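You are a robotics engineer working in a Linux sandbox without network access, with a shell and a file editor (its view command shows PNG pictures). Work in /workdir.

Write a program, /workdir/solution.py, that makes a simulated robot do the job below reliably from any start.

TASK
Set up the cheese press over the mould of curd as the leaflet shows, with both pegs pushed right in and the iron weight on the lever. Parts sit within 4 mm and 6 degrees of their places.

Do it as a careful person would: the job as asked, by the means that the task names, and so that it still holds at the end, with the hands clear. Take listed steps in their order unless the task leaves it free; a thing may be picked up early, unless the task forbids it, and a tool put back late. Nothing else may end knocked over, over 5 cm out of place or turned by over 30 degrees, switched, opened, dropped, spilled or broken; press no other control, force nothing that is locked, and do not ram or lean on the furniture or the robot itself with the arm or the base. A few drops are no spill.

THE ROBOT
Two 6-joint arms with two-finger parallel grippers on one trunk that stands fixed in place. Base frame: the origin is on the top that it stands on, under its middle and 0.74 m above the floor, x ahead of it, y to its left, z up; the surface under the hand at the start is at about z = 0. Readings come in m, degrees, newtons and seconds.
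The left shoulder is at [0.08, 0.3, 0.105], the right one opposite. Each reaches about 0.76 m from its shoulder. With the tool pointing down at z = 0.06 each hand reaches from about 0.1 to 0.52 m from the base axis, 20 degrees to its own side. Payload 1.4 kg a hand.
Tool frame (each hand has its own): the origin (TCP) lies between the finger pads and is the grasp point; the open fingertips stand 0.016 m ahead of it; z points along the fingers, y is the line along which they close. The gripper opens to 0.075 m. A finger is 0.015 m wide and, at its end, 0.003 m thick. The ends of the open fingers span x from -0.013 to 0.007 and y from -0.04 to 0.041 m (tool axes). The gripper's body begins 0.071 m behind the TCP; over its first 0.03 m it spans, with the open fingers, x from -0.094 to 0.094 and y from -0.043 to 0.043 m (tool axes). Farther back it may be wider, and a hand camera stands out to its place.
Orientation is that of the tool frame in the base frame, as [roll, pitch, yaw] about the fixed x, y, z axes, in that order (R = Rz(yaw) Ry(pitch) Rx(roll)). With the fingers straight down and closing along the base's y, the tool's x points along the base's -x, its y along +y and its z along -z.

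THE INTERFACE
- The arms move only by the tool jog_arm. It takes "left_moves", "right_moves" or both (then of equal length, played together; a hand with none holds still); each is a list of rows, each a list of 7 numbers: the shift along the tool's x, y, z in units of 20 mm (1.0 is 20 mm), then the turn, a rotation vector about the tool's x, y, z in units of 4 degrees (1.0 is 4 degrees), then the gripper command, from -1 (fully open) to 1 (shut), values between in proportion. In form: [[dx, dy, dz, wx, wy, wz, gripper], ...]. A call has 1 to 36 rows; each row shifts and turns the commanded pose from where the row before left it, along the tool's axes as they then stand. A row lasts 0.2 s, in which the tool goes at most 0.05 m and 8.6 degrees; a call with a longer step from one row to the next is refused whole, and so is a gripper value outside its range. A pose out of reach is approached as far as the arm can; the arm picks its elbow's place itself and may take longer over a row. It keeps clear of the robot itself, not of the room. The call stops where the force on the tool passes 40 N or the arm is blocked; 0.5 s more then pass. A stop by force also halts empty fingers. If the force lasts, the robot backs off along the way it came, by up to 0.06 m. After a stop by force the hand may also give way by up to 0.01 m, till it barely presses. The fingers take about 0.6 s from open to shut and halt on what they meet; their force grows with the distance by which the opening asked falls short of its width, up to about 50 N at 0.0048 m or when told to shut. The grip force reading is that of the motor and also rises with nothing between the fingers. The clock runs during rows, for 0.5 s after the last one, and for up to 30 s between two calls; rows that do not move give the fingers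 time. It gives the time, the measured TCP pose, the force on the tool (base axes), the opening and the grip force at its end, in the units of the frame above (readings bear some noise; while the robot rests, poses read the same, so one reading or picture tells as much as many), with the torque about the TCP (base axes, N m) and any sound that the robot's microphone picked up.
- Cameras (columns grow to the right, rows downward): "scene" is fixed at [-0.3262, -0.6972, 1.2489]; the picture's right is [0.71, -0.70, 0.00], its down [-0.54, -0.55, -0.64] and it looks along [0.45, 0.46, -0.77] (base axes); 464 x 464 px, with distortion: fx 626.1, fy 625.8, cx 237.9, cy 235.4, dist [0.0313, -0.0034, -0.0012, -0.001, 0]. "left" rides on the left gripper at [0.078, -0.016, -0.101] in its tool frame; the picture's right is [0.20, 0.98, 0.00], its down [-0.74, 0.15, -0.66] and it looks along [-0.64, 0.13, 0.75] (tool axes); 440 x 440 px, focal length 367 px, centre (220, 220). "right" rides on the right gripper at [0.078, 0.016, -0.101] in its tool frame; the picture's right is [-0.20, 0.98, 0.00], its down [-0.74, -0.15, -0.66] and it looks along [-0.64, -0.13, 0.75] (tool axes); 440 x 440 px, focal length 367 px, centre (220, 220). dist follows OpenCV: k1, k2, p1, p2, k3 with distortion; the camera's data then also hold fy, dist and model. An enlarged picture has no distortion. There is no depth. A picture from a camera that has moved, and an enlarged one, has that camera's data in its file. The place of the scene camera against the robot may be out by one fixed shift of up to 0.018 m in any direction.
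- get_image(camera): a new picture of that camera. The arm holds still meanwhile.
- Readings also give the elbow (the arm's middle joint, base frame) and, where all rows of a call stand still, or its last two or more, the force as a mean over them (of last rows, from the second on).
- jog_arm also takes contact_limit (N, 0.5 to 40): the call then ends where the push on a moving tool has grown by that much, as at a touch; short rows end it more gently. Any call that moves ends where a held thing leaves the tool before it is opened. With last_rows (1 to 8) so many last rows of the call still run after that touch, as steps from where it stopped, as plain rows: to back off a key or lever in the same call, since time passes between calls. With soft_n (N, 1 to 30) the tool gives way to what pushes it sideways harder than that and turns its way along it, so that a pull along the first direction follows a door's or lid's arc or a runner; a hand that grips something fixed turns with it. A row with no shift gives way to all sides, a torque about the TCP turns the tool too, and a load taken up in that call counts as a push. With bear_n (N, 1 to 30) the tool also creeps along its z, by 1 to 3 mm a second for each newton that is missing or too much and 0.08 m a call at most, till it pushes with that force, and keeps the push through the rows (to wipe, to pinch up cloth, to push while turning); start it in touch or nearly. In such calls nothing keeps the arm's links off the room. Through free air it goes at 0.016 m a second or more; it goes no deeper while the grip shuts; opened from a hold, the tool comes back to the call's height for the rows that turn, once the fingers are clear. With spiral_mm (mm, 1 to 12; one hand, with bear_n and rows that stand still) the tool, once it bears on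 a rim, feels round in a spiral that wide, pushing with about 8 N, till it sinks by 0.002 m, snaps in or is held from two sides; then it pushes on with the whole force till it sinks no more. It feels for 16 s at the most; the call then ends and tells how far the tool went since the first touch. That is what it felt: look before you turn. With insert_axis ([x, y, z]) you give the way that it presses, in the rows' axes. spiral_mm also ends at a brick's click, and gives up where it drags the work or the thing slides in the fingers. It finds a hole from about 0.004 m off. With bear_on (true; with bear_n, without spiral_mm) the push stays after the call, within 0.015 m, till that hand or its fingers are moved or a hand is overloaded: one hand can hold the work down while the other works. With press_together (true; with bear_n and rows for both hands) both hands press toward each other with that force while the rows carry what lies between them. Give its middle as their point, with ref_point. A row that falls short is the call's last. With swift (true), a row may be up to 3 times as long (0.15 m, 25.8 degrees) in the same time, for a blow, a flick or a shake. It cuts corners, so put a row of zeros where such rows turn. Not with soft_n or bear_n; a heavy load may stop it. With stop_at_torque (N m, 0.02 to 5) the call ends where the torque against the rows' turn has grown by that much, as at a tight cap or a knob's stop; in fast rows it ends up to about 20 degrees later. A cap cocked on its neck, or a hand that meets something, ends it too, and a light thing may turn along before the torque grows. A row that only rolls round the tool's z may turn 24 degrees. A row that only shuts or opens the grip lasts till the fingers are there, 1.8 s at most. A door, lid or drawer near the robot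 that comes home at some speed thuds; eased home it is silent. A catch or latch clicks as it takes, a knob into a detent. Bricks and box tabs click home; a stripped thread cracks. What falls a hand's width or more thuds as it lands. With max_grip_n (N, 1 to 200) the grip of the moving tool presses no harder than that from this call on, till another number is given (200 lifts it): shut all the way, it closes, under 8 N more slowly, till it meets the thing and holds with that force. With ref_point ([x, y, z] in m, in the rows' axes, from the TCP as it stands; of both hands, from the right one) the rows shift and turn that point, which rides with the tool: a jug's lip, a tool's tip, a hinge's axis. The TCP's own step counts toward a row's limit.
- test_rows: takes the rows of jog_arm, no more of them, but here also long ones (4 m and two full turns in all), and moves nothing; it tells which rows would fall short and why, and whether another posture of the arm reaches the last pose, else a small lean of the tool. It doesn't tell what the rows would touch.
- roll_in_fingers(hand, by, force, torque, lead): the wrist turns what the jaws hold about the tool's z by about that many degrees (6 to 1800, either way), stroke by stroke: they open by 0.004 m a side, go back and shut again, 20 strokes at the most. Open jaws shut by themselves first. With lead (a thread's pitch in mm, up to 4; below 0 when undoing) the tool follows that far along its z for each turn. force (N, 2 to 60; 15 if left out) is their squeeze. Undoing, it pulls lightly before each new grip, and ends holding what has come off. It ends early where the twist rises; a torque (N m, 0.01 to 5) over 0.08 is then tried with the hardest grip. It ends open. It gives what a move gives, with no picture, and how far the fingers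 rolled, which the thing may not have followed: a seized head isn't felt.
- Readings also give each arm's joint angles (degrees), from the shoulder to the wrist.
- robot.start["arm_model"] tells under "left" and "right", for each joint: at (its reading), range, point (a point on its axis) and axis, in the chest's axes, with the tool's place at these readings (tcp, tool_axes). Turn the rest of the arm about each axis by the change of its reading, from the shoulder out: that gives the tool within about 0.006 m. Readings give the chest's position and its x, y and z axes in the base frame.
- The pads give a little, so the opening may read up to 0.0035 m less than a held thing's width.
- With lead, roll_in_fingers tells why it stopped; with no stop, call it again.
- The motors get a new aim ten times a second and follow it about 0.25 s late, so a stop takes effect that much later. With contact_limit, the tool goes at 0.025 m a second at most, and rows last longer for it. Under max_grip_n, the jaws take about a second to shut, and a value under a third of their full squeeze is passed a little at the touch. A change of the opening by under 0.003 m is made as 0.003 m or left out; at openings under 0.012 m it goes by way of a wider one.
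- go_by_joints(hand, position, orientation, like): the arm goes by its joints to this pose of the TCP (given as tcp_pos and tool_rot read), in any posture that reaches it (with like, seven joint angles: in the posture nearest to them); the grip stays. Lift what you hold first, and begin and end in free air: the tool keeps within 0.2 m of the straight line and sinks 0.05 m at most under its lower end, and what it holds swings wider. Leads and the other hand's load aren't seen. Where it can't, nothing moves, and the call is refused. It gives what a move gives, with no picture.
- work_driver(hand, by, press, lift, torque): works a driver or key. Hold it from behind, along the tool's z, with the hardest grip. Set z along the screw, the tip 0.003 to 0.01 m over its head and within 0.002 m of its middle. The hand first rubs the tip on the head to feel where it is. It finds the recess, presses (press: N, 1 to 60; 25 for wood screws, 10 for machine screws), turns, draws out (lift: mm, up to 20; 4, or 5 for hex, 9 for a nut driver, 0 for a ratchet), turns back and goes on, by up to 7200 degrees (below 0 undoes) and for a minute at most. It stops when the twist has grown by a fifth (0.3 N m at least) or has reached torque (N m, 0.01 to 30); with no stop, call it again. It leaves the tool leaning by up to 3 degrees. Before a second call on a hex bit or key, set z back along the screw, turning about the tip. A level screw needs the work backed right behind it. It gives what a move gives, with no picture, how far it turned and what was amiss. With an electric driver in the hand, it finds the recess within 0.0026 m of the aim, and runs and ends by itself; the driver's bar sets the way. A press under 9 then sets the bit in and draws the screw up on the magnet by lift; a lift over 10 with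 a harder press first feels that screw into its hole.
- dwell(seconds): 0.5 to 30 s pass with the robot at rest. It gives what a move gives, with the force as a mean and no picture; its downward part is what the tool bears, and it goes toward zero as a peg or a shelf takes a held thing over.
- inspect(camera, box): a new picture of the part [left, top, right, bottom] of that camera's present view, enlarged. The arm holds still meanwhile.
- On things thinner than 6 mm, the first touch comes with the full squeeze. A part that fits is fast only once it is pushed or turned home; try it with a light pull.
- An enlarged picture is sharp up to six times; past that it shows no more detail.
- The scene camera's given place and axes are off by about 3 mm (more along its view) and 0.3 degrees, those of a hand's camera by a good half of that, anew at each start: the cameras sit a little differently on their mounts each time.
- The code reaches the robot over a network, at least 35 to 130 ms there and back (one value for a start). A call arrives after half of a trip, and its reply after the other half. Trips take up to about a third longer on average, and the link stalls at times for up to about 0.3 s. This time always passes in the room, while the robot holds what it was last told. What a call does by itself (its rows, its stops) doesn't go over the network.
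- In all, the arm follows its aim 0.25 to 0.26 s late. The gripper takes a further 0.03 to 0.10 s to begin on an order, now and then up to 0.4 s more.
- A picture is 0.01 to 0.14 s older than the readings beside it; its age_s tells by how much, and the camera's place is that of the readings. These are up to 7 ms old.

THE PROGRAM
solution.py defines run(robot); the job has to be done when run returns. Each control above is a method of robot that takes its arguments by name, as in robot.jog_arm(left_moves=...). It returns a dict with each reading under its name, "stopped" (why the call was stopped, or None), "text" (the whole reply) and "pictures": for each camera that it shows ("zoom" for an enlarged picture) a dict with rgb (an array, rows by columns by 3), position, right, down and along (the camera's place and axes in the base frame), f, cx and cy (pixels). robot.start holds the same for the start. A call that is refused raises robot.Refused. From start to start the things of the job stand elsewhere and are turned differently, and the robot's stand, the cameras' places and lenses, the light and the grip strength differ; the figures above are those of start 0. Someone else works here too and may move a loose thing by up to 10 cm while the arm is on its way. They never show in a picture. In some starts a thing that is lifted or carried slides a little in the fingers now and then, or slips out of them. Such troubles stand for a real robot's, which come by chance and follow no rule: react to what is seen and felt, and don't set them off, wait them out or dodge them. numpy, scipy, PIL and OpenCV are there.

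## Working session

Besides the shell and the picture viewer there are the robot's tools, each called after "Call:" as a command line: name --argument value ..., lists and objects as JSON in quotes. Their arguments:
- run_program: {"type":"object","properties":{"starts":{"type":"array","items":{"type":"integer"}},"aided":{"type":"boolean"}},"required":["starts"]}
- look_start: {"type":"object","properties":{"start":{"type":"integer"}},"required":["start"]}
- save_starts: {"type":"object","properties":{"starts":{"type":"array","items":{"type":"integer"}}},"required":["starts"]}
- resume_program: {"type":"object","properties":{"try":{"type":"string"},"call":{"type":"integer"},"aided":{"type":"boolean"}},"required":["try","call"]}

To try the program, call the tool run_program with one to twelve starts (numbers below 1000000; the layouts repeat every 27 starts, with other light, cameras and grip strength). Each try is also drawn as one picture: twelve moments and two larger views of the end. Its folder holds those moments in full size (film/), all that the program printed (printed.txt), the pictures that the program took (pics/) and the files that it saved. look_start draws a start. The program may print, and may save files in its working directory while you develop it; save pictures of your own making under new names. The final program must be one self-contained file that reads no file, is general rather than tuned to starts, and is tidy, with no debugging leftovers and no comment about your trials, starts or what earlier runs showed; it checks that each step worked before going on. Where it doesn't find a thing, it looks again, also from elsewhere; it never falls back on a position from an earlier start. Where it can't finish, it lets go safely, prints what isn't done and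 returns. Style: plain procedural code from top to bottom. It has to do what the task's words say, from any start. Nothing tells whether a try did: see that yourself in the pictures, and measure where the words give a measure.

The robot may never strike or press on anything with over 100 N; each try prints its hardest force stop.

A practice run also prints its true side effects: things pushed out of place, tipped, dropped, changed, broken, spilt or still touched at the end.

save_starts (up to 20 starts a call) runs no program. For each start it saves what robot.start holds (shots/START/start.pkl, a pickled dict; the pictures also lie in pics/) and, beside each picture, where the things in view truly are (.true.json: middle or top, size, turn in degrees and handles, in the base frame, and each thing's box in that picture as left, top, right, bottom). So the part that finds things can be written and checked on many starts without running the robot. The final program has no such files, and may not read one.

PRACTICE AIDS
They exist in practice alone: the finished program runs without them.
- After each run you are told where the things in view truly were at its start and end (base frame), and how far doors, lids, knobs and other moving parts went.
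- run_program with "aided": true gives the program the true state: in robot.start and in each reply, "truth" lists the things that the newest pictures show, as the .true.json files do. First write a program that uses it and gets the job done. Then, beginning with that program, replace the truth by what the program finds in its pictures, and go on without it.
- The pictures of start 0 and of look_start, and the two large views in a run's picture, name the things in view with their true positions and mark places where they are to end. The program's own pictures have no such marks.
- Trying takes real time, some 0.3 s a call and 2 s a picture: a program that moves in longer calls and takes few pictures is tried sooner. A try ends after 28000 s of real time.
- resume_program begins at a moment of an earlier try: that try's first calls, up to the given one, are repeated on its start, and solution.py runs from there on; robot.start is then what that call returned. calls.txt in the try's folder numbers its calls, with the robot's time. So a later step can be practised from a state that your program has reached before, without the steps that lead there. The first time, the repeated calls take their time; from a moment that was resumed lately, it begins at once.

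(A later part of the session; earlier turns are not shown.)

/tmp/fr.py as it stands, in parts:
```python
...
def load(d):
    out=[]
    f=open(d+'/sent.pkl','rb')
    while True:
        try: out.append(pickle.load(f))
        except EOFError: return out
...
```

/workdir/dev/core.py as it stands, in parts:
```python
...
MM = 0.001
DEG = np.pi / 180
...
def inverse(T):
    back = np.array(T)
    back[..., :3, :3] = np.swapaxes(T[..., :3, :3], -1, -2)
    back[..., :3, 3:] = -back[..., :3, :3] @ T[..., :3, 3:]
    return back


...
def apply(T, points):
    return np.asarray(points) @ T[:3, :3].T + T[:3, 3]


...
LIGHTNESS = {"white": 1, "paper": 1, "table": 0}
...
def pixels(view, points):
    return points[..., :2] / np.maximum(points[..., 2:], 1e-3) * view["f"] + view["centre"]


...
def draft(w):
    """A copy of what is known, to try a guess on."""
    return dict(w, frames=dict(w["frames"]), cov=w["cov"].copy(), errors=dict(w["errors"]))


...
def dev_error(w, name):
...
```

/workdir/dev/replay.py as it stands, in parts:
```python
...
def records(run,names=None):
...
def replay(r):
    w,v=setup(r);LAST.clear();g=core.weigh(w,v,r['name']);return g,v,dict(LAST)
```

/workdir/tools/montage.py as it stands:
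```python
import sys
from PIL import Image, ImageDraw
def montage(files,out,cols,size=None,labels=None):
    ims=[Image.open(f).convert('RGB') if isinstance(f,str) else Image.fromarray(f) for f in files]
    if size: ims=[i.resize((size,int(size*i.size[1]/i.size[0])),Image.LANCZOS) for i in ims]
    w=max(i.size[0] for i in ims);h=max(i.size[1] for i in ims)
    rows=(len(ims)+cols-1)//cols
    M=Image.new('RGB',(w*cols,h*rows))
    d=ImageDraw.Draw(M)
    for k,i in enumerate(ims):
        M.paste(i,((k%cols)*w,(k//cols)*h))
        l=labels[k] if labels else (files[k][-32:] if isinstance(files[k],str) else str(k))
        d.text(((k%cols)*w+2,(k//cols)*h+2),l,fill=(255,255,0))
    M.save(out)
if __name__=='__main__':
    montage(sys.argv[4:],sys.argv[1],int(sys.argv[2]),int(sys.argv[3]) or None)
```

View /workdir/runs/032_start54/film.png

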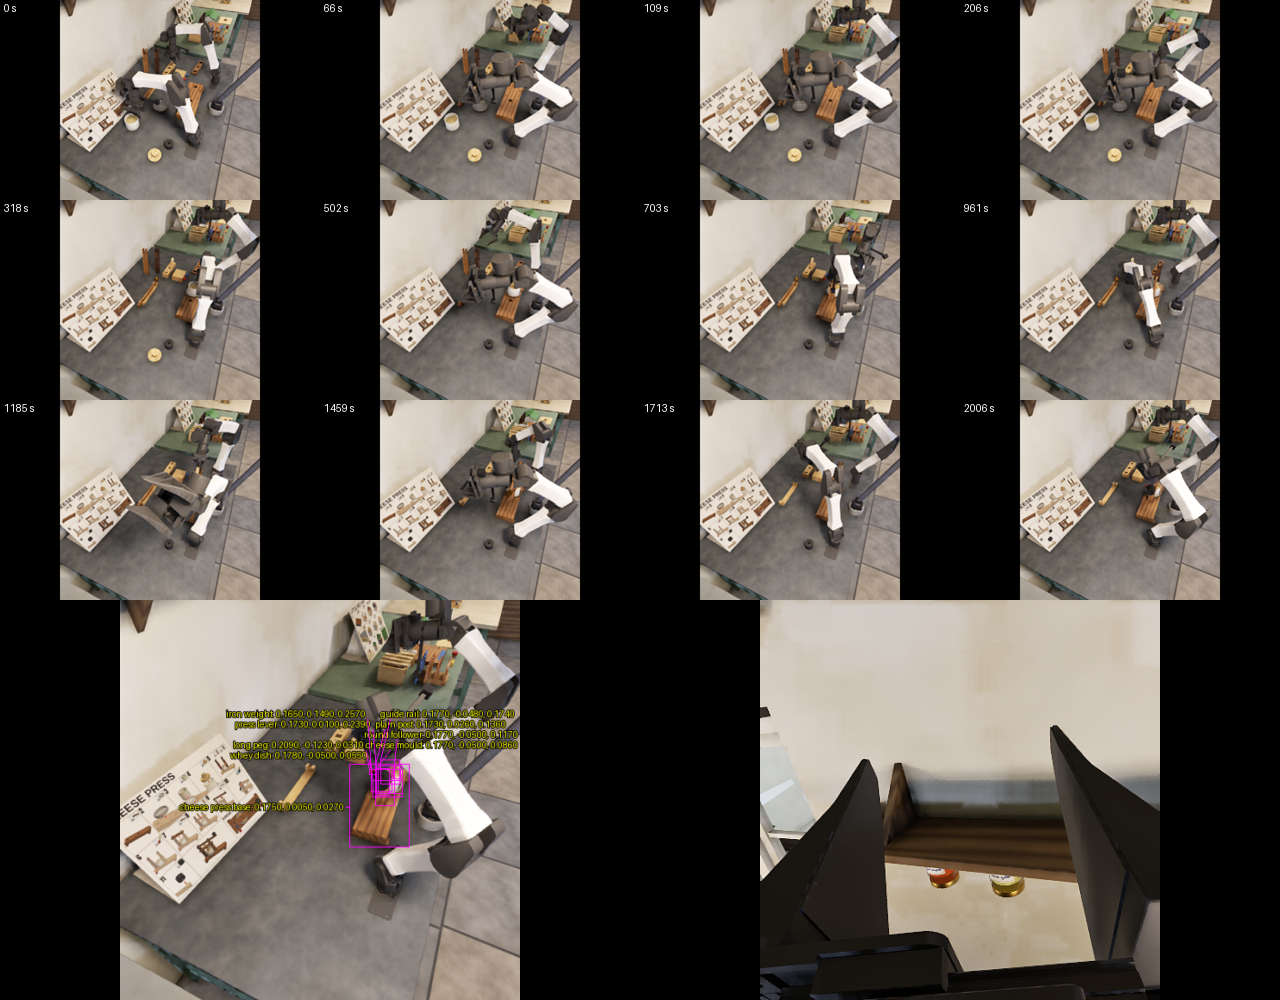

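```bash
cd /workdir && grep -a "RESULT\|CENTRE\|CHECK\|TRUTH \(dish\|mould\|follower\)" runs/032_start68/log.txt | cut -c1-7,14-75 | awk '!/TRUTH/ || !seen[$3 $4 $5 $6]++' | head -50; echo; grep -a "PUT IN\|TAKE\|HAND OVER\|SET DOWN\|SEEK\|CAUGHT\|FINISH" runs/032_start80/log.txt | cut -c1-7,14-42 | tr '\n' ';' | sed 's/  */ /g'
```

```text
 441.2 RESULT dish [-2.2  0.3  0.2 -0.1  0.   0.5] True
 441.2 TRUTH dish [-57.1   1.   55. ] 30.0 0 [0.046, 0.064] believed 
 507.5 RESULT mould [ 1.1  0.8  0.3 -0.  -0.1  0.4] True
 507.5 TRUTH mould [-53.1   1.1  86. ] 128.0 0 [0.05, 0.122] believed
 586.6 RESULT follower [ 0.9 -0.3  0.3 -0.   0.2 -0.2] True
 586.6 TRUTH follower [-52.    0.2 117. ] -31.0 0 [0.098, 0.136] beli
 586.6 CENTRE [-0.6  1.2 -0. ]
 661.3 RESULT drilled post [ 0.2  0.3  0.4 -0.1  0.1  0.9] True
 739.6 RESULT plain post [ 0.3  0.4  0.1 -0.1 -0.   0.4] True
 875.5 RESULT long peg [ 0.1  0.1  1.3 -0.1 -0.1  0.1] True
1060.1 RESULT rail [ 0.1 -0.6  0.4 -0.2  0.1  0.1] True
1298.3 RESULT ram [-1.2 -0.6  0.2 -0.2  0.3  1.2] True
1557.5 RESULT lever [-0.8 -0.4 -3.  -0.2  4.2  0.1] True
1865.4 RESULT short peg [0.2 0.2 0.6 0.9 0.1 0.1] True
1865.4 TRUTH follower [-52.1   1.2 117. ] -31.0 0 [0.098, 0.136] beli
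1963.7 RESULT weight [-0.4 -0.4 -0.2  0.2  0.6 -0. ] True
2052.4 CHECK dish [-2.1  0.2 -0.  -0.1 -0.   0.4] True
2052.4 CHECK mould [ 1.1  0.5 -0.  -0.1  0.   0. ] True
2052.4 CHECK follower [ 0.9  0.   0.1 -0.2  0.2 -1.3] True
2052.4 CHECK drilled post [-0.1  0.1  0.6 -0.2  0.3  0.2] True
2052.4 CHECK plain post [-0.4 -0.   0.3 -0.1  0.1 -0. ] True
2052.4 CHECK long peg [-0.3 -0.2  1.1 -0.1  0.2  0.2] True
2052.4 CHECK rail [-0.1 -0.2  0.7 -0.3  0.3  0. ] True
2052.4 CHECK ram [-0.7  0.4 -1.   0.4  0.6  0.1] True
2052.4 CHECK lever [ 0.4 -0.1 -2.3 -0.3  1.6 -0. ] True
2052.4 CHECK short peg [ 0.1 -0.6  0.5  0.4  0.3  0.3] True
2052.4 CHECK weight [-0.8 -0.2 -0.1  0.2  0.4  0.3] True

 492.9 SEEK dish; 574.3 TAKE dish right [35.3 35.7 21; 577.1 SEEK dish; 774.7 TAKE dish right [-1.4 50.2 21; 803.7 PUT IN dish right [-0. 0.2 ; 839.4 TAKE mould left [14.8 37.8 66; 872.9 PUT IN mould left [ 0.3 -0.4 ; 905.1 TAKE follower left [-6.1 0. ; 930.5 PUT IN follower left [ 0.4 -0; 977.7 TAKE drilled post right [ -0.;1010.8 PUT IN drilled post right [ 0;1067.6 TAKE plain post right [ -5. ;1108.9 HAND OVER plain post right [2;1120.8 TAKE plain post left [ 2.7 -0;1147.3 HAND OVER plain post left [31;1160.6 TAKE plain post right [ 0. ;1185.9 PUT IN plain post right [ 0.8;1274.3 TAKE long peg right [ -0. -;1320.3 TAKE long peg right [ 2.3 -;1351.4 PUT IN long peg right [ 0.3 ;1431.9 CAUGHT long peg;1485.2 FINISH long peg 0.95 1;1485.2 TAKE long peg left [ -2.8 -10;1528.5 TAKE rail right [24. 0. 19;1561.0 HAND OVER rail right [400.6 ;1576.0 TAKE rail left [-38.6 10.5 ;1599.4 PUT IN rail left [ 0.9 -0.4 ;1671.5 TAKE ram right [-0. -4.1 68.;1722.8 PUT IN ram right [ 0.9 0.2 -;1775.9 TAKE lever right [61.2 0. 2;1818.7 HAND OVER lever right [ 472.8;1827.3 TAKE lever left [-29.9 -4.6 ;1850.3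 PUT IN lever left [ 1. -0.2 ;1898.5 TAKE short peg right [ -0. ;1940.9 SET DOWN short peg right [ 15;1967.7 TAKE short peg left [-11.4 ;2013.6 PUT IN short peg left [-0. -1;2056.8 TAKE lever right [54.2 -6.7 2;2107.1 CAUGHT short peg;2153.1 PUT IN short peg left [-0. -;2189.4 TAKE lever right [54.2 -6.7 2;2233.6 PUT IN short peg left [-0. -;2288.5 TAKE lever right [54.2 -6.7 2;2339.5 SET DOWN short peg left [333.;2369.8 TAKE short peg left [-10.9 ;2395.5 PUT IN short peg left [ 0.3 -;2440.7 TAKE lever right [54.2 -6.7 2;2485.7 PUT IN short peg left [ 0.2 -;2536.8 PUT IN short peg left [ 0.3 -;2570.3 TAKE lever right [54.2 -6.7 2;2634.7 TAKE weight left [-4.1 0. 2;2661.4 SET DOWN weight left [294.9 1;2680.7 TAKE weight right [-4.2 0. ;2708.6 PUT IN weight right [ 0.6 -0.;
```

```bash
cd /workdir && awk '$1>2013 && $1<2640' runs/032_start80/log.txt | grep -a -v "   fit\|   weigh\|arrived\|path\|TRUTH\|at grasp\|lift" | cut -c1-7,14-110 | sed 's/  */ /g' | head -120
```

```text
2013.6 ROUTE short peg 1.69 0 0
2013.6 PUT IN short peg left [-0. -1. 0.] [ 41.4 -10.9 145.5 -46.1 40.2 -89.3]
2037.6 line up short peg [49.4 3.1] 1.63
2037.6 watch right ['drilled post', 'short peg'] 40 1.63 [0.8 0.8 0.8]
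2049.6 line up short peg [45.4 1.8] 0.57
2053.3 line up short peg [47.6 2.4] 0.57
2056.8 line up short peg [46.2 0.8] 0.55
2056.8 TAKE lever right [54.2 -6.7 22.2] [0.9 0.5 0. ] 2
2078.0 closed 21.6 53.1
2079.2 LEVEL [2.2 0.1 6.4] [-0.5 5. 0.1] [-0.4 -0.2 -0.6]
2083.2 LEVEL [-0.9 -2.7 1.6] [-0.2 0. 0.3] [6. 4.8 0.7]
2086.1 LEVEL [-0.7 -1. 1.5] [-0.2 0.4 0.2] [ 3.2 1.8 -0.1]
2088.9 LEVEL [ 0.1 -0.7 1.8] [0.2 0.1 0.1] [ 2.3 0.6 -0.8]
2093.4 line up short peg [51.1 2. ] 0.7
2096.8 line up short peg [48. 4.5] 1.54
2100.4 line up short peg [47.9 0.2] 1.34
2100.4 drive [47.9 0.2] -0.1 0.0 [-0.5 1.5 0.5] 0.2
2101.7 drive [43.7 0.4] -0.2 0.0 [-0.7 2.1 0.3] 0.2
2102.9 drive [38.5 0.9] -0.7 0.0 [-1.5 3.5 0.1] 0.4
2104.1 drive [35.8 2.4] 0.1 0.0 [-0.7 3.3 -0.1] 1.0
2105.1 drive [34.4 1.5] 1.5 0.0 [ 1.1 1.1 -0.5] 0.9
2106.1 drive [34. 1.3] 2.1 0.0 [ 1.8 0.9 -0.4] 0.7
2107.1 drive [33.8 1.2] 2.7 0.0 [ 2.5 0.6 -0.1] 0.7
2107.1 drive [33.8 1.2] 2.7 0.0 [ 2.5 0.6 -0.1] 0.7
2107.1 CAUGHT short peg
2111.2 line up short peg [51.3 0.3] 1.24
2114.7 line up short peg [45.4 3.5] 1.56
2118.4 line up short peg [46.3 2. ] 1.41
2122.0 line up short peg [45.4 0.5] 1.28
2122.0 LEVEL [-2.7 1. 2.7] [ 0.4 0.4 -0.1] [ 3.8 1.5 -1.9]
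2125.5 LEVEL [-0.4 -4.1 3.8] [-0.4 0.5 1.4] [ 6.3 4.1 -2.6]
2128.6 LEVEL [-1.3 -2.9 3.7] [0.2 0.8 0.5] [ 6.3 1.8 -3.6]
2131.7 LEVEL [-0.1 -0.3 4.1] [0.1 0.4 0. ] [ 3.2 -1.4 -4.1]
2153.1 ROUTE short peg 1.36 0 0
2153.1 PUT IN short peg left [-0. -1. -0.2] [ 41. -15.7 131.4 -5. 40.5 -104.1]
2168.0 line up short peg [50.7 0.3] 1.95
2168.0 watch right ['drilled post', 'short peg'] 40 1.95 [0.8 0.8 0.9]
2180.1 line up short peg [46.8 2.5] 0.7
2180.1 watch right ['drilled post', 'short peg'] 40 0.7 [0.5 0.5 0.5]
2189.4 line up short peg [45.4 1. ] 0.46
2189.4 TAKE lever right [54.2 -6.7 22.2] [0.9 0.5 0. ] 2
2203.7 closed 21.6 54.2
2204.9 LEVEL [ 5. -1.4 12.5] [-0.5 5.4 0.9] [ 0.4 0.3 -0.2]
2208.9 LEVEL [-0.1 -0.3 3.9] [0.2 0.2 0.2] [-0.7 -0.9 -1.3]
2211.9 LEVEL [-0.5 -0.4 3.7] [0.4 0.3 0.1] [ 0.9 -0.2 -3.6]
2214.7 LEVEL [ 0.3 -0.4 3.5] [0.3 0.2 0. ] [ 0.1 -0.8 -4.7]
2233.6 ROUTE short peg 0.6 0 0
2233.6 PUT IN short peg left [-0. -0.9 -0.5] [ 43. -11.4 114.2 26. 46.4 -113.7]
2248.6 line up short peg [49.8 0.1] 1.54
2248.6 watch right ['drilled post', 'short peg'] 40 1.54 [0.8 0.8 0.8]
2258.9 line up short peg [45.5 0.6] 0.78
2258.9 watch right ['drilled post', 'short peg'] 40 0.78 [0.5 0.5 0.5]
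2271.3 line up short peg [46.3 1.5] 0.65
2271.3 watch right ['drilled post', 'short peg'] 40 0.65 [0.5 0.5 0.5]
2284.8 line up short peg [47.3 4.7] 0.43
2288.5 line up short peg [46.7 1.8] 0.45
2288.5 TAKE lever right [54.2 -6.7 22.2] [0.9 0.5 0. ] 2
2308.2 closed 21.6 54.1
2309.3 LEVEL [ 2.4 -1.3 10.9] [-0.3 4.9 1.4] [ 0.8 0.6 -1.1]
2313.3 LEVEL [ 0. -0.5 5.1] [0.2 0.5 0.2] [ 1.6 1. -2.1]
2316.6 LEVEL [-0.1 -1.1 4.8] [0.6 0.3 0.1] [ 3.4 2.1 -4.4]
2319.8 LEVEL [-0.3 -0.3 5.1] [ 0.2 0.5 -0.1] [ 0. -0.5 -6.7]
2339.5 ROUTE short peg 0.46 0 0
2339.5 SET DOWN short peg left [333.3 180. 8.9]
2369.8 ROUTE short peg 1.16 0 0
2369.8 TAKE short peg left [-10.9 0. -11.9] [-0.1 0.2 -1. ] 1
2389.0 closed 16.6 54.2
2395.5 ROUTE short peg 2.68 0 0
2395.5 PUT IN short peg left [ 0.3 -0.9 0. ] [ 52.9 -14.6 149.8 -46.8 71.3 -89.1]
2419.1 line up short peg [48.4 2. ] 1.63
2419.1 watch right ['drilled post', 'short peg'] 40 1.63 [0.7 0.7 0.7]
2431.8 line up short peg [45.9 0.4] 0.83
2431.8 watch right ['drilled post', 'short peg'] 40 0.83 [0.5 0.5 0.6]
2440.7 line up short peg [46.1 0.9] 0.54
2440.7 TAKE lever right [54.2 -6.7 22.2] [0.9 0.5 0. ] 2
2457.4 closed 21.6 54.2
2458.6 LEVEL [-1.5 -1.9 11.5] [-0.4 4.9 0.8] [-0.9 -0.8 0. ]
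2462.4 LEVEL [ 0.1 -0.4 3.8] [0.2 0.2 0.2] [ 0.5 -0.7 -2.9]
2465.7 LEVEL [ 5.5 -0.9 0.9] [0.2 0.3 0.2] [ 2.5 1. -3.2]
2468.7 LEVEL [ 2.7 -2.1 0.6] [0.1 0.1 0.7] [ 3.7 2.8 -3.9]
2485.7 ROUTE short peg 2.45 0 0
2485.7 PUT IN short peg left [ 0.2 -0.5 -0.9] [ 59.5 3. 83.7 60.9 86.3 -108.3]
2504.9 line up short peg [48.8 1.1] 1.65
2504.9 watch right ['drilled post', 'short peg'] 22 1.65 [0.8 0.8 0.8]
2513.8 line up short peg [46.3 0.6] 0.65
2513.8 watch right ['drilled post', 'short peg'] 10 0.65 [0.5 0.5 0.6]
2522.8 line up short peg [46.2 1.3] 0.47
2526.4 line up short peg [46.5 1.2] 0.53
2529.9 line up short peg [46.8 2.4] 0.57
2536.8 ROUTE short peg 2.37 0 0
2536.8 PUT IN short peg left [ 0.3 -0.9 -0.2] [ 54. -19.6 136.1 -12.4 72.8 -96.5]
2554.9 line up short peg [49.2 1.1] 1.53
2554.9 watch right ['drilled post', 'short peg'] 40 1.53 [0.7 0.7 0.8]
2565.2 line up short peg [46.3 1.6] 0.54
2568.9 line up short peg [47.2 1.7] 0.53
2570.3 line up short peg [46.8 0.6] 0.51
2570.3 TAKE lever right [54.2 -6.7 22.2] [0.9 0.5 0. ] 2
2586.3 closed 21.6 54.4
2587.5 LEVEL [-7.7 0.3 7.1] [-0.1 4.9 0. ] [ 0.3 0.2 -0.4]
2591.4 LEVEL [ 0.4 -0.4 0.6] [-0.1 -0.1 -0. ] [-2.9 -2. 0.6]
2593.1 line up short peg [49.4 0.8] 0.6
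2593.1 drive [49.4 0.8] -3.5 0.0 [-3.4 5.9 1.1] 0.4
2594.1 drive [45.9 2.5] -0.8 0.0 [ 0.4 -0.8 -0.4] 0.2
2594.9 drive [45.2 2. ] -0.6 0.0 [ 0.7 -1.4 -0.5] 0.3
2595.7 drive [44.5 1.7] -0.5 0.0 [ 0.9 -1.6 -0.5] 0.4
2596.9 drive [38.4 1.7] -0.1 0.0 [ 1.4 -2.6 -0.2] 0.4
2598.1 drive [32.9 1.5] -0.4 0.0 [ 1. -1.6 0.2] 0.3
2599.2 drive [28.4 0.9] 0.4 0.0 [ 2. -3.2 -0.3] 0.1
2600.4 drive [22.3 0.3] 0.0 0.0 [ 1.5 -2.5 -0.2] 0.1
2601.4 drive [20.2 0.1] 0.3 0.0 [ 1.8 -2.9 -0.3] 0.2
2606.9 drive [21. 0.2] 0.2 0.0 [ 1.7 -2.8 -0.1] 0.2
2608.8 drive [17.4 0.6] 0.6 0.0 [ 2.1 -3.2 -0.2] 0.2
2609.8 drive [16. 0.8] 0.8 0.0 [ 2.3 -3.4 -0.4] 0.3
2609.8 drive [18.3 0.5] 0.8 0.0 [ 2.3 -3.4 -0.4] 0.4
2611.0 drive [14. 0.5] 0.2 0.0 [ 1.4 -1.8 -0.8] 0.4
2612.0 drive [8.8 0.2] 0.5 0.0 [ 1.7 -2.3 -0.8] 0.4
2613.0 drive [4.2 0.6] 0.8 0.0 [ 2.1 -2.9 -0.4] 0.3
2614.0 drive [0.9 1. ] 1.0 0.0 [ 2.3 -3. -0.3] 0.4
2615.0 drive [-3.4 1.4] 0.4 0.0 [ 1.5 -1.8 -0. ] 0.3
2615.0 driven [-3.4 1.4]
```

```bash
cd /workdir && awk '$1<780' runs/032_start80/log.txt | grep -a "find .* dish\|confirm .* dish\|FOUND\|SEEK\|TOUR\|TAKE" | cut -c1-7,14-110 | sed 's/  */ /g' | awk '!/find/ || $5>0.12' | head -60
```

```text
 29.8 find scene dish 0.14 ok 20mm 5d
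 29.8 TOUR ['base', 'drilled post', 'plain post', 'peg block', 'rack', 'lever', 'cradle', 'rail', 'ram'
 51.4 TOUR ['base', 'drilled post', 'cradle', 'rail'] ['mould', 'leaflet', 'dish', 'follower', 'weight'
 62.3 TOUR ['rail'] ['mould', 'leaflet', 'dish', 'follower', 'weight']
 73.4 TOUR [] ['mould', 'leaflet', 'dish', 'follower', 'weight']
 90.8 TOUR ['leaflet', 'weight'] ['dish', 'follower']
 100.6 TOUR ['follower'] ['dish']
 106.5 find right dish 0.22 ok 5mm 7d
 106.5 TOUR [] ['dish']
 122.8 find left dish 0.18 ok 2mm 7d
 122.8 find scene dish 0.14 ok 19mm 7d
 122.8 TOUR [] ['dish']
 142.1 TOUR [] ['dish']
 151.3 find right dish 0.21 ok 6mm 0d
 151.3 TOUR [] ['dish']
 167.4 TOUR [] ['dish']
 185.0 TOUR [] ['dish']
 204.5 TOUR [] ['dish']
 214.3 TOUR [] ['dish']
 234.3 TOUR [] ['dish']
 249.6 TOUR [] ['dish']
 268.3 TOUR [] ['dish']
 285.1 TOUR [] ['dish']
 293.5 TOUR [] ['dish']
 310.2 TOUR [] ['dish']
 321.0 TOUR [] ['dish']
 337.7 TOUR [] ['dish']
 357.7 TOUR [] ['dish']
 372.5 TOUR [] ['dish']
 385.4 TOUR [] ['dish']
 401.6 TOUR [] ['dish']
 420.3 TOUR [] ['dish']
 429.2 find right dish 0.17 ok 8mm 5d
 429.2 TOUR [] ['dish']
 442.5 TOUR [] ['dish']
 457.8 FOUND base 0.60 ok 3mm 0d
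 457.8 FOUND mould 0.60 ok 3mm 1d
 457.8 FOUND leaflet 0.60 ok 23mm 0d
 457.8 FOUND drilled post 0.60 ok 3mm 1d
 457.8 FOUND plain post 0.60 ok 3mm 1d
 457.8 FOUND peg block 0.60 ok 2mm 0d
 457.8 FOUND rack 0.60 ok 3mm 0d
 457.8 FOUND lever 0.60 ok 4mm 0d
 457.8 FOUND cradle 0.60 ok 3mm 0d
 457.8 FOUND rail 0.58 ok 3mm 0d
 457.8 FOUND dish 0.00 MISSING
 457.8 FOUND follower 0.60 ok 4mm 6d
 457.8 FOUND weight 0.60 ok 4mm 6d
 457.8 FOUND ram 0.60 ok 3mm 0d
 457.8 FOUND long peg 0.60 ok 3mm 0d
 457.8 FOUND short peg 0.60 ok 3mm 6d
 492.9 SEEK dish
 492.9 find scene dish 0.14 WRONG 32mm 15d
 523.0 find scene dish 0.17 WRONG 34mm 18d
 536.9 find left dish 0.32 ok 3mm 13d
 557.2 confirm left dish 0.32 0.89 3.17 faith 0.21 0.02
 560.2 confirm left dish 0.26 0.98 2.15 faith 0.27 0.02
 574.3 confirm right dish 0.24 1.0 2.32 faith 0.31 0.02
 574.3 TAKE dish right [35.3 35.7 21.5] [-0.4 0. -0.9] 0
 577.1 SEEK dish
```

```bash
cd /workdir && awk '$1>1880 && $1<2640' runs/032_start80/log.txt | grep -a "TRUTH \(drilled\|lever\|ram\)" | cut -c1-7,20-140 | sed 's/  */ /g' | head -30;  awk '$1>2078 && $1<2135' runs/032_start80/log.txt | grep -a "fit.*\(post\|lever\|short\)\|LEVEL" | cut -c1-7,14-110 | sed 's/  */ /g' | head -70
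```

```text
1898.5 drilled post [-129.7 -0.7 136. ] -81.0 0 [0.017, 0.255] believed [-130. 0.3 136.1]
1898.5 ram [-55.6 0.7 179. ] -81.0 0 [0.136, 0.222] believed [-55.9 1.4 179. ]
1898.5 lever [ 4.1 0.4 238. ] -81.0 4 [0.195, 0.281] believed [ 4.4 -0.4 238.3]
2153.1 drilled post [-129.7 -0.7 136. ] -81.0 0 [0.017, 0.255] believed [-130.2 1.3 135.1]
2153.1 ram [-53.6 0.4 179. ] -81.0 0 [0.136, 0.222] believed [-55.7 1.3 179. ]
2153.1 lever [ 5.3 1.2 238. ] -81.0 5 [0.194, 0.282] believed [ 6.5 -2.2 240.8]
2233.6 drilled post [-129.7 -0.7 136. ] -81.0 0 [0.017, 0.255] believed [-131. 2. 132.]
2233.6 ram [-54.6 0.5 179. ] -81.0 0 [0.136, 0.222] believed [-55. 1. 179.3]
2233.6 lever [ 1.1 0.8 238. ] -81.0 4 [0.195, 0.281] believed [ 2. -0. 239.5]
2339.5 drilled post [-129.7 -0.7 136. ] -81.0 0 [0.017, 0.255] believed [-132.5 2.6 131.5]
2339.5 ram [-54.6 0.5 179. ] -81.0 0 [0.136, 0.222] believed [-54.8 0.9 179.3]
2339.5 lever [ 0. 0. 238.] -81.0 4 [0.195, 0.281] believed [ 0.3 0.2 238.4]
2485.7 drilled post [-129.7 -0.7 136. ] -81.0 0 [0.017, 0.255] believed [-131.3 1.4 134.6]
2485.7 ram [-55.6 0.7 179. ] -81.0 0 [0.136, 0.222] believed [-54.8 0.9 179.4]
2485.7 lever [ -6.1 -0. 238. ] -81.0 4 [0.195, 0.281] believed [ -5.7 -0.1 239. ]
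2536.8 drilled post [-129.7 -0.7 136. ] -81.0 0 [0.017, 0.255] believed [-130.2 0.7 136. ]
2536.8 ram [-55.6 0.7 179. ] -81.0 0 [0.136, 0.222] believed [-54.9 1. 179.3]
2536.8 lever [ -6.1 -0. 238. ] -81.0 4 [0.195, 0.281] believed [ -6.1 0.3 238.6]
2634.7 drilled post [-129.7 -0.7 136. ] -81.0 0 [0.017, 0.255] believed [-130.1 0.7 136. ]
2634.7 ram [-54.6 0.5 179. ] -81.0 1 [0.136, 0.222] believed [-54.9 1. 179.3]
2634.7 lever [ 2.1 0.7 241. ] -81.0 1 [0.208, 0.274] believed [ 2. 0.2 240.8]
2079.2 fit 1598 left drilled post q0.50 s0.5 n229 
2079.2 fit 1598 left lever q0.39 s1.1 n150 
2079.2 LEVEL [2.2 0.1 6.4] [-0.5 5. 0.1] [-0.4 -0.2 -0.6]
2083.2 fit BAD 1602 left drilled post q0.33 s0.6 n255 
2083.2 fit 1602 left lever q0.84 s2.5 n223 
2083.2 LEVEL [-0.9 -2.7 1.6] [-0.2 0. 0.3] [6. 4.8 0.7]
2086.1 fit BAD 1606 left drilled post q0.35 s3.9 n198 
2086.1 fit 1606 left lever q0.78 s2.5 n175 
2086.1 LEVEL [-0.7 -1. 1.5] [-0.2 0.4 0.2] [ 3.2 1.8 -0.1]
2088.9 fit BAD 1610 left drilled post q0.43 s1.8 n160 slid 3
2088.9 fit 1610 left lever q0.67 s3.0 n157 
2088.9 LEVEL [ 0.1 -0.7 1.8] [0.2 0.1 0.1] [ 2.3 0.6 -0.8]
2091.7 fit BAD 1614 left drilled post q0.23 s2.8 n348 
2091.7 fit 1614 left short peg q0.70 s0.6 n819 
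2091.7 fit 1615 scene drilled post q0.72 s3.1 n747 
2091.7 fit 1615 scene short peg q0.77 s1.0 n354 
2096.8 fit 1621 left drilled post q0.48 s2.4 n214 slid 3
2096.8 fit 1621 left short peg q0.72 s0.6 n822 
2100.4 fit 1626 left drilled post q0.55 s0.9 n294 
2100.4 fit 1626 left short peg q0.70 s0.6 n828 
2109.6 fit BAD 1635 left drilled post q0.32 s0.7 n241 
2109.6 fit 1635 left short peg q0.71 s0.5 n780 
2109.6 fit 1636 scene drilled post q0.73 s3.9 n733 
2109.6 fit 1636 scene short peg q0.74 s0.8 n355 
2114.7 fit 1642 left drilled post q0.57 s1.5 n304 slid 3
2114.7 fit 1642 left short peg q0.71 s0.7 n822 
2118.4 fit 1647 left drilled post q0.56 s1.1 n339 
2118.4 fit 1647 left short peg q0.72 s0.6 n822 
2122.0 fit 1652 left drilled post q0.52 s1.5 n400 
2122.0 fit 1652 left short peg q0.72 s0.5 n825 
2122.0 fit 1653 left drilled post q0.50 s0.9 n244 
2122.0 fit 1653 left lever q0.89 s0.6 n141 slid 3
2122.0 LEVEL [-2.7 1. 2.7] [ 0.4 0.4 -0.1] [ 3.8 1.5 -1.9]
2125.5 fit 1657 left drilled post q0.53 s1.6 n132 slid 3
2125.5 fit 1657 left lever q0.69 s1.2 n178 
2125.5 LEVEL [-0.4 -4.1 3.8] [-0.4 0.5 1.4] [ 6.3 4.1 -2.6]
2128.6 fit BAD 1661 left drilled post q0.34 s1.9 n150 
2128.6 fit 1661 left lever q0.82 s1.8 n150 
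2128.6 LEVEL [-1.3 -2.9 3.7] [0.2 0.8 0.5] [ 6.3 1.8 -3.6]
2131.7 fit 1665 left drilled post q0.46 s2.9 n231 
2131.7 fit 1665 left lever q0.88 s1.6 n96 
2131.7 LEVEL [-0.1 -0.3 4.1] [0.1 0.4 0. ] [ 3.2 -1.4 -4.1]
2134.6 fit 1669 scene short peg q0.74 s2.1 n360 
2134.6 fit 1670 left short peg q0.68 s1.2 n1122 
```

```bash
cd /workdir && awk '$1<780' runs/032_start80/log.txt | grep -a "weigh.* dish .* ok" | cut -c1-7,14-110 | sed 's/  */ /g' | sort -k6 -r | awk '{print}' | head -24
```

```text
 774.7 weigh 652 left dish 0.86 = q0.86 e1.00 t1.00 n88 ok 5mm 7d s1.4
 755.9 weigh 643 right dish 0.80 = q0.84 e0.99 t1.00 n84 ok 5mm 7d s3.8
 769.6 weigh 648 left dish 0.75 = q0.80 e0.93 t1.00 n89 ok 6mm 7d s1.9
 122.8 weigh 146 scene dish 0.34 = q0.38 e0.91 t1.00 n27 ok 19mm 7d s1.9
 755.9 weigh 643 right dish 0.34 = q0.37 e0.91 t1.00 n79 ok 6mm 8d s1.3
 536.9 weigh 506 left dish 0.34 = q0.36 e0.95 t1.00 n61 ok 10mm 9d s3.4
 557.2 weigh 514 left dish 0.33 = q0.39 e0.86 t1.00 n88 ok 3mm 11d s2.4
 122.8 weigh 142 left dish 0.33 = q0.36 e0.92 t1.00 n38 ok 2mm 7d s1.3
 557.2 weigh 514 left dish 0.32 = q0.39 e0.83 t1.00 n89 ok 2mm 11d s2.7
 536.9 weigh 509 left dish 0.32 = q0.36 e0.89 t1.00 n80 ok 3mm 13d s2.0
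 536.9 weigh 503 left dish 0.31 = q0.37 e0.85 t1.00 n70 ok 2mm 7d s0.9
 523.0 weigh 483 scene dish 0.31 = q0.36 e0.85 t1.00 n35 ok 24mm 7d s3.4
 755.9 weigh 643 right dish 0.31 = q0.33 e0.92 t1.00 n81 ok 4mm 6d s3.0
 122.8 weigh 142 left dish 0.30 = q0.39 e0.77 t1.00 n41 ok 4mm 2d s3.3
 536.9 weigh 503 left dish 0.30 = q0.38 e0.81 t1.00 n70 ok 1mm 5d s2.7
 29.8 weigh 22 scene dish 0.30 = q0.37 e0.81 t1.00 n32 ok 20mm 4d s3.2
 29.8 weigh 22 scene dish 0.30 = q0.36 e0.83 t1.00 n33 ok 20mm 5d s1.6
 492.9 weigh 464 scene dish 0.30 = q0.33 e0.91 t1.00 n26 ok 20mm 10d s1.9
 536.9 weigh 506 left dish 0.29 = q0.41 e0.74 t1.00 n49 ok 26mm 9d s3.6
 536.9 weigh 503 left dish 0.29 = q0.38 e0.87 t1.00 n70 ok 3mm 8d s3.9
 631.3 weigh 566 scene dish 0.29 = q0.34 e0.86 t1.00 n32 ok 21mm 6d s1.3
 536.9 weigh 509 left dish 0.28 = q0.33 e0.85 t1.00 n86 ok 5mm 14d s1.9
 560.2 weigh 518 left dish 0.27 = q0.39 e0.70 t1.00 n99 ok 4mm 11d s1.2
 492.9 weigh 464 scene dish 0.27 = q0.34 e0.81 t1.00 n34 ok 18mm 6d s3.4
```

```bash
cd /workdir && export OMP_NUM_THREADS=1 && cat tools/pic.py | head -30; python3 tools/montage.py v/a.png 4 330 $(python3 tools/pic.py runs/032_start80 142 514 643 648) runs/032_start80/fits/1610.png runs/032_start80/fits/1621.png runs/032_start80/fits/1653.png runs/032_start80/fits/1665.png
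```

```text
import sys,glob
def pic(run,call):
    lines=[l.split() for l in open(run+'/calls.txt')]
    k=sum(1 for l in lines[:call] if l[-1]=='inspect')
    return sorted(glob.glob(run+'/pics/*_zoom.png'),key=lambda f:int(f.split('/')[-1].split('_')[0]))[k-1]
if __name__=='__main__':
    print(' '.join(pic(sys.argv[1],int(c)) for c in sys.argv[2:]))
```

View /workdir/v/a.png

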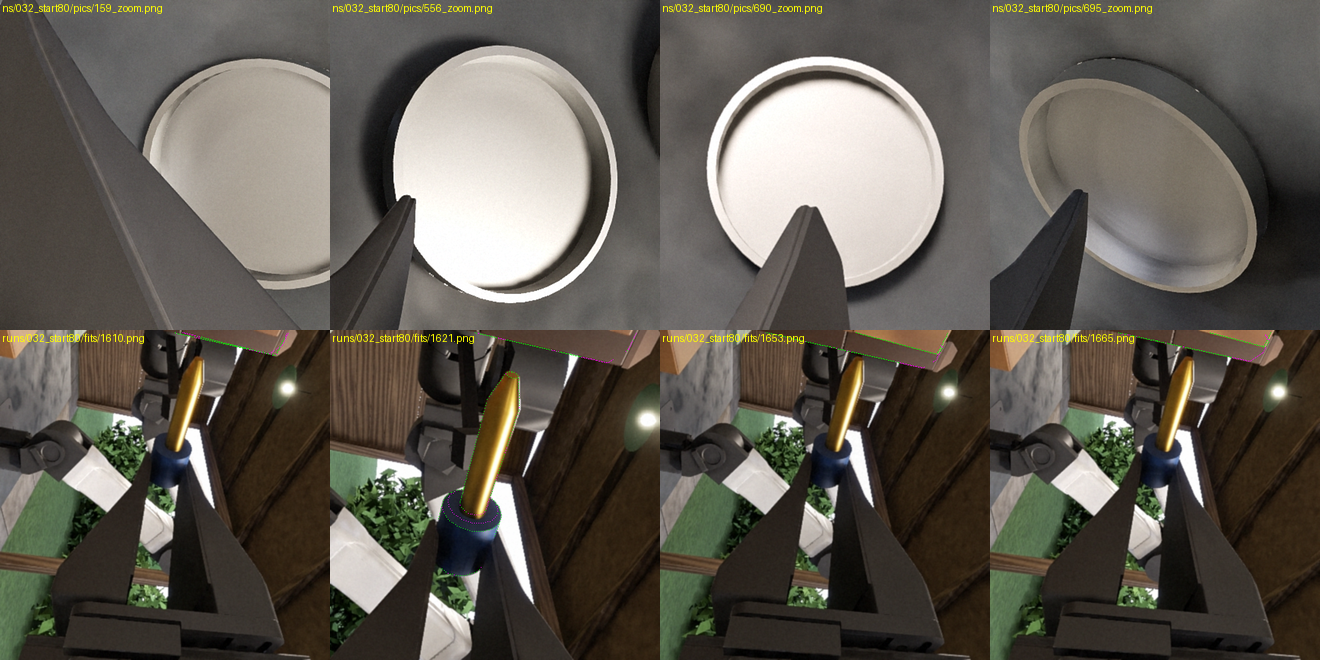

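```bash
cd /workdir && export OMP_NUM_THREADS=1 OPENBLAS_NUM_THREADS=1 && cat dev/replay.py | head -40; grep -n "dish" src/p2_shapes.py; sed -n '/^def tube/,/^$/p;/^def rod/,/^$/p;/^def cyl/,/^$/p' src/p1_geometry.py | head -40
```

```text
import sys;sys.path.insert(0,'/workdir/dev');sys.path.insert(0,'/workdir/tools')
from offline import *
import json
from PIL import Image
def records(run,names=None):
    lines=[l.split() for l in open(run+'/calls.txt')];k=np.cumsum([l[-1]=='inspect' for l in lines])
    pics=sorted(glob.glob(run+'/pics/*_zoom.png'),key=lambda f:int(f.split('/')[-1].split('_')[0]))
    f=open(run+'/weighs.pkl','rb')
    while True:
        try: r=pickle.load(f)
        except EOFError: return
        if names is None or r['name'] in names:
            r['pic']=pics[k[r['call']-1]-1];r['run']=run;r['w']['cov']=np.zeros((186,186));yield r
def setup(r):
    p=json.load(open(r['pic'][:-3]+'json'));p['rgb']=np.array(Image.open(r['pic']).convert('RGB'))
    assert abs(p['f']-r['f'])<1
    v=dict(make_view(p),camera=r['camera']);v['tints']=v['tones']-r['table']
    w=draft(dict(r['w'],cov=np.zeros((186,186)),rng=np.random.default_rng(0),robot=None));b=w['block'][r['name']];w['cov'][b,b]=r['spread']
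    return w,v
LAST={}
def _dw(w,view,name,fit,*a): LAST.update(fit=fit,vals=a,err=dev_error(w,name))
core.dev_weigh=_dw
def replay(r):
    w,v=setup(r);LAST.clear();g=core.weigh(w,v,r['name']);return g,v,dict(LAST)
31:    "dish": cup_solids("steel", [(0, 100), (2, 104), (18, 104)], 4, 96.7),
65:OUTLINES = dict(SHAPES, base=BASE_OUTLINE, dish=cup_outline(4, 18, 104),
70:ROUND = ("dish", "mould", "follower", "weight", "long peg", "short peg")
71:UPRIGHT = ("dish", "mould", "follower", "weight", "base")
```

```bash
cd /workdir && export OMP_NUM_THREADS=1 OPENBLAS_NUM_THREADS=1 && cat > /tmp/d5.py <<'E'
import sys;sys.path.insert(0,'/workdir/dev')
from replay import *
imgs=[];seen=set()
for r in records('runs/032_start80',['dish']):
    if r['call'] in (142,514,503,643,22,518) :
        g,v,L=replay(r)
        if not L or 'ok' not in L['err'] or (r['call'] in seen and r['call']!=643): continue
        seen.add(r['call']);f=L['fit']
        print(r['call'],np.round(L['vals'],2),round(f['quality'],2),np.round(np.sqrt(np.diag(r['spread']))/np.repeat([MM,DEG],3),1),np.bincount(f['marks']['kind']),f['marks']['outline'].mean().round(2))
        img=np.clip(v['rgb'],0,255).astype(np.uint8)[...,::-1].copy()
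        for (u,vv),m in zip(pixels(v,apply(f['pose']@inverse(f['about']),f['marks']['X'])),f['match']):
            cv2.circle(img,(int(u),int(vv)),1,(0,255,0) if m>.4 else (255,0,255),-1)
        imgs.append(cv2.resize(img,(440,440)))
imgs=(imgs+[0*imgs[0]]*6)[:6]
cv2.imwrite('v/a.png',np.vstack([np.hstack(imgs[:3]),np.hstack(imgs[3:])]))
E
python3 /tmp/d5.py
```

```text
Traceback (most recent call last):
  File "/tmp/d5.py", line 6, in <module>
    g,v,L=replay(r)
          ~~~~~~^^^
  File "/workdir/dev/replay.py", line 24, in replay
    w,v=setup(r);LAST.clear();g=core.weigh(w,v,r['name']);return g,v,dict(LAST)
                                ~~~~~~~~~~^^^^^^^^^^^^^^^
  File "/workdir/dev/core.py", line 2150, in weigh
    match *= 0.6 if gripped_in_vain(w, name) else 1
                    ~~~~~~~~~~~~~~~^^^^^^^^^
  File "/workdir/dev/core.py", line 2123, in gripped_in_vain
    return sum(np.linalg.norm(middle - miss) < 0.025 for miss in w["misses"][name]) > 1
                                                                 ~^^^^^^^^^^
KeyError: 'misses'
```

View /workdir/v/a.png

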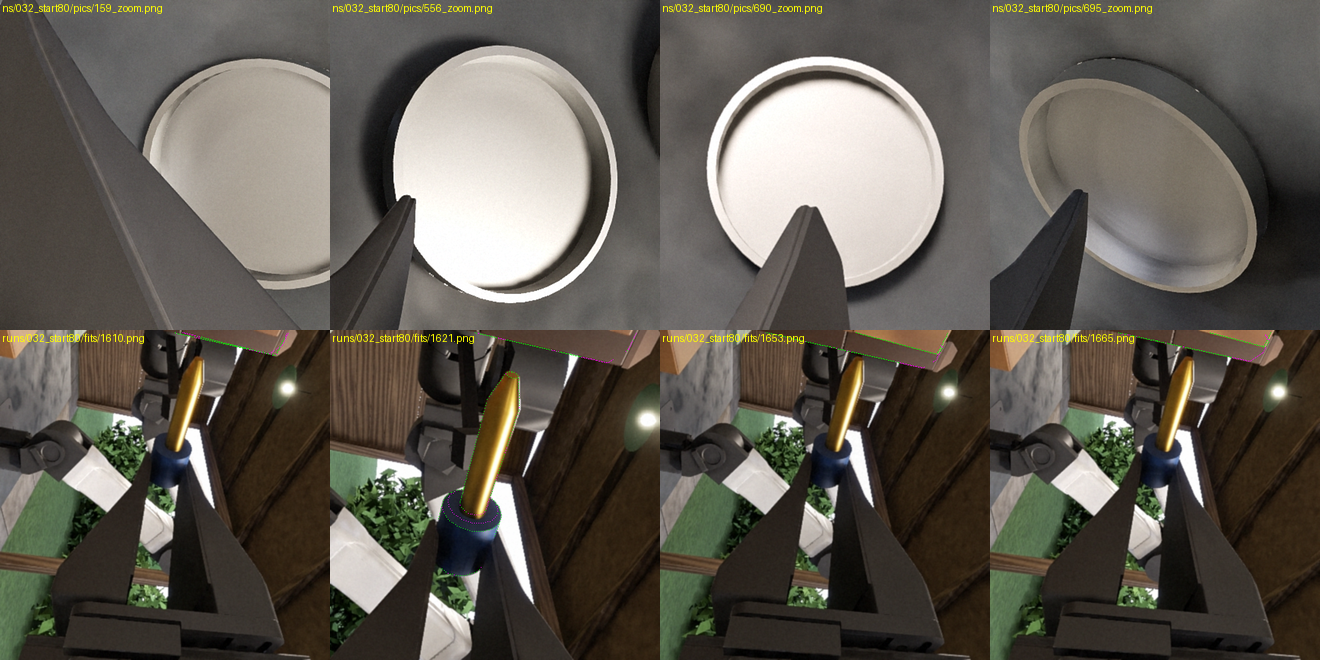

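```bash
cd /workdir && export OMP_NUM_THREADS=1 OPENBLAS_NUM_THREADS=1 && sed -i "s/robot=None));b=/robot=None,misses={n:[] for n in SHAPES}));b=/" dev/replay.py && python3 /tmp/d5.py
```

```text
22 [0.3 0.8 1.  0.3] 0.36 [4.1 5.6 1.6 0.2 0.2 5.9] [157] 0.17
142 [0.3 0.9 1.  0.4] 0.35 [4.1 3.7 1.1 0.2 0.2 5.9] [216] 0.32
503 [0.3 0.8 1.  0.7] 0.37 [ 3.7  4.2 10.   6.   6.   5.9] [332] 0.48
514 [0.3 0.8 1.  0.9] 0.39 [1.6 1.7 2.2 1.1 1.2 1.7] [389] 0.49
518 [0.3 0.7 1.  1. ] 0.38 [1.2 1.4 1.2 0.5 0.5 1.1] [460] 0.56
643 [0.3 0.9 1.  0.8] 0.33 [ 4.   4.2 10.   6.   6.   5.9] [341] 0.4
643 [0.3 0.9 1.  0.8] 0.31 [ 4.   4.2 10.   6.   6.   5.9] [340] 0.49
643 [0.8 1.  1.  0.8] 0.84 [ 4.   4.2 10.   6.   6.   5.9] [347] 0.52
643 [0.3 0.9 1.  0.8] 0.33 [ 4.   4.2 10.   6.   6.   5.9] [342] 0.44
```

View /workdir/v/a.png

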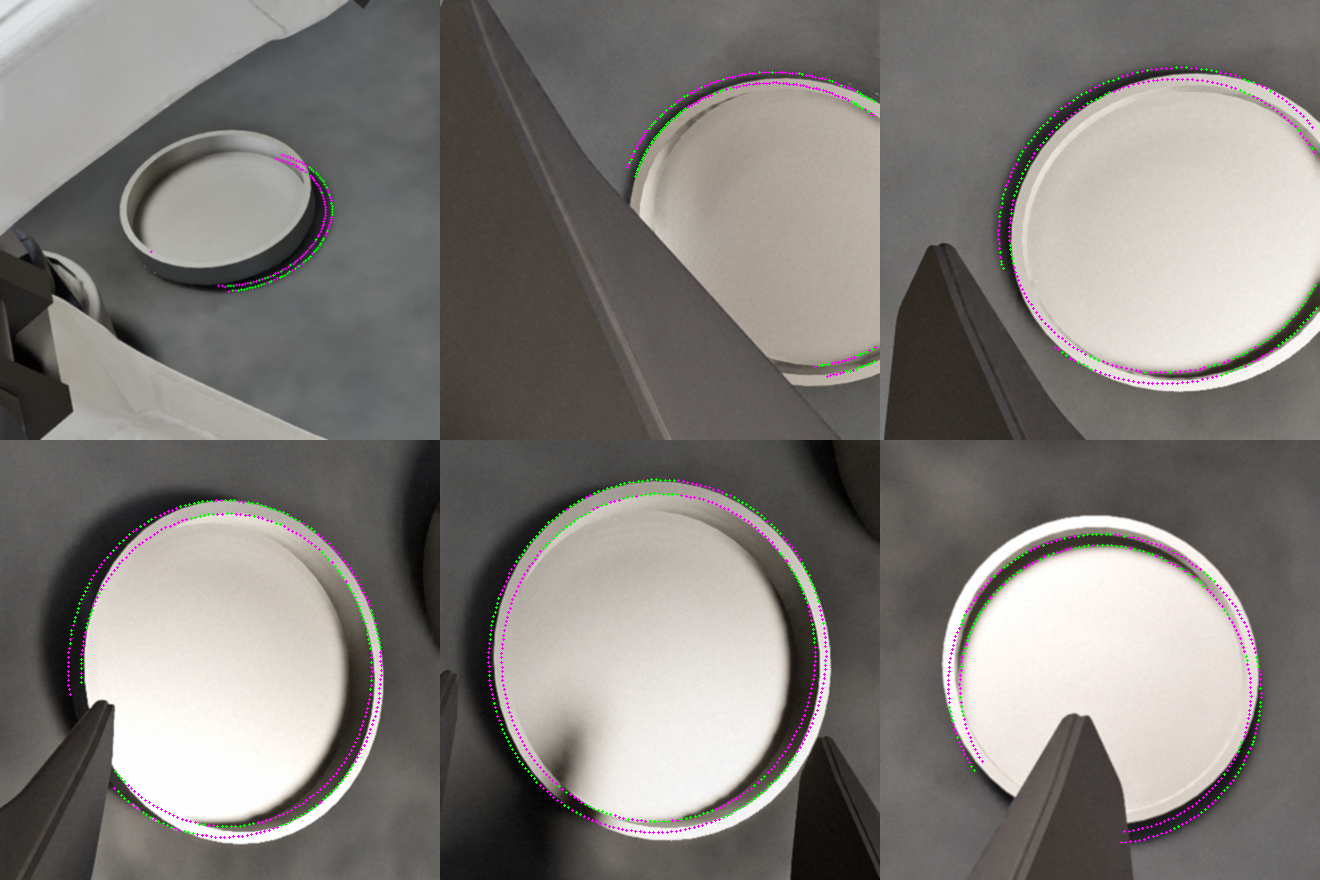

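```bash
cd /workdir && export OMP_NUM_THREADS=1 OPENBLAS_NUM_THREADS=1 && cat > /tmp/d6.py <<'E'
import sys;sys.path.insert(0,'/workdir/dev')
from replay import *
import time,collections
R=[]
for run in sorted(glob.glob('runs/02[5-9]_*')+glob.glob('runs/03*')):
    if not os.path.exists(run+'/weighs.pkl'): continue
    n=0
    for r in records(run,['dish']):
        w=draft(dict(r['w'],cov=np.zeros((186,186))))
        try: e=core.dev_error(w,'dish')
        except Exception as x: continue
        if not e or e=='?': continue
        mm=float(e.split()[1][:-2])
        if mm<14: R.append((r,'near'))
        elif mm>60 and n<6: R.append((r,'far'));n+=1
pickle.dump(R,open('/tmp/dishrec.pkl','wb'));print(collections.Counter(k for _,k in R))
E
python3 /tmp/d6.py; cat > /tmp/d7.py <<'E'
import sys;sys.path.insert(0,'/workdir/dev')
from replay import *
import time
R=pickle.load(open('/tmp/dishrec.pkl','rb'))
def test(label):
    t=time.time();near=[];far=[]
    for r,k in R[::int(sys.argv[2]) if len(sys.argv)>2 else 1]:
        g,v,L=replay(r)
        if k=='near' and g['share']>.3: near.append(g['match'])
        if k=='far': far.append(g['worth'])
    near=np.array(near)
    print(label,len(near),'near<.3 %.2f <.45 %.2f <.6 %.2f med %.2f'%((near<.3).mean(),(near<.45).mean(),(near<.6).mean(),np.median(near)),'far',len(far),np.round(np.sort(far)[-5:],2),'%.0fs'%(time.time()-t),flush=True)
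mode=sys.argv[1]
if 'p' in mode: core.LIGHTNESS['steel']=1
test(mode)
E
(python3 /tmp/d7.py 0 2 & python3 /tmp/d7.py p 2; wait)
```

```text
Counter({'near': 279, 'far': 156})
0 129 near<.3 0.42 <.45 0.47 <.6 0.50 med 0.63 far 78 [0.1 0.1 0.1 0.1 0.1] 59s
p 127 near<.3 0.10 <.45 0.13 <.6 0.16 med 0.77 far 78 [0.  0.  0.1 0.1 0.1] 54s
```

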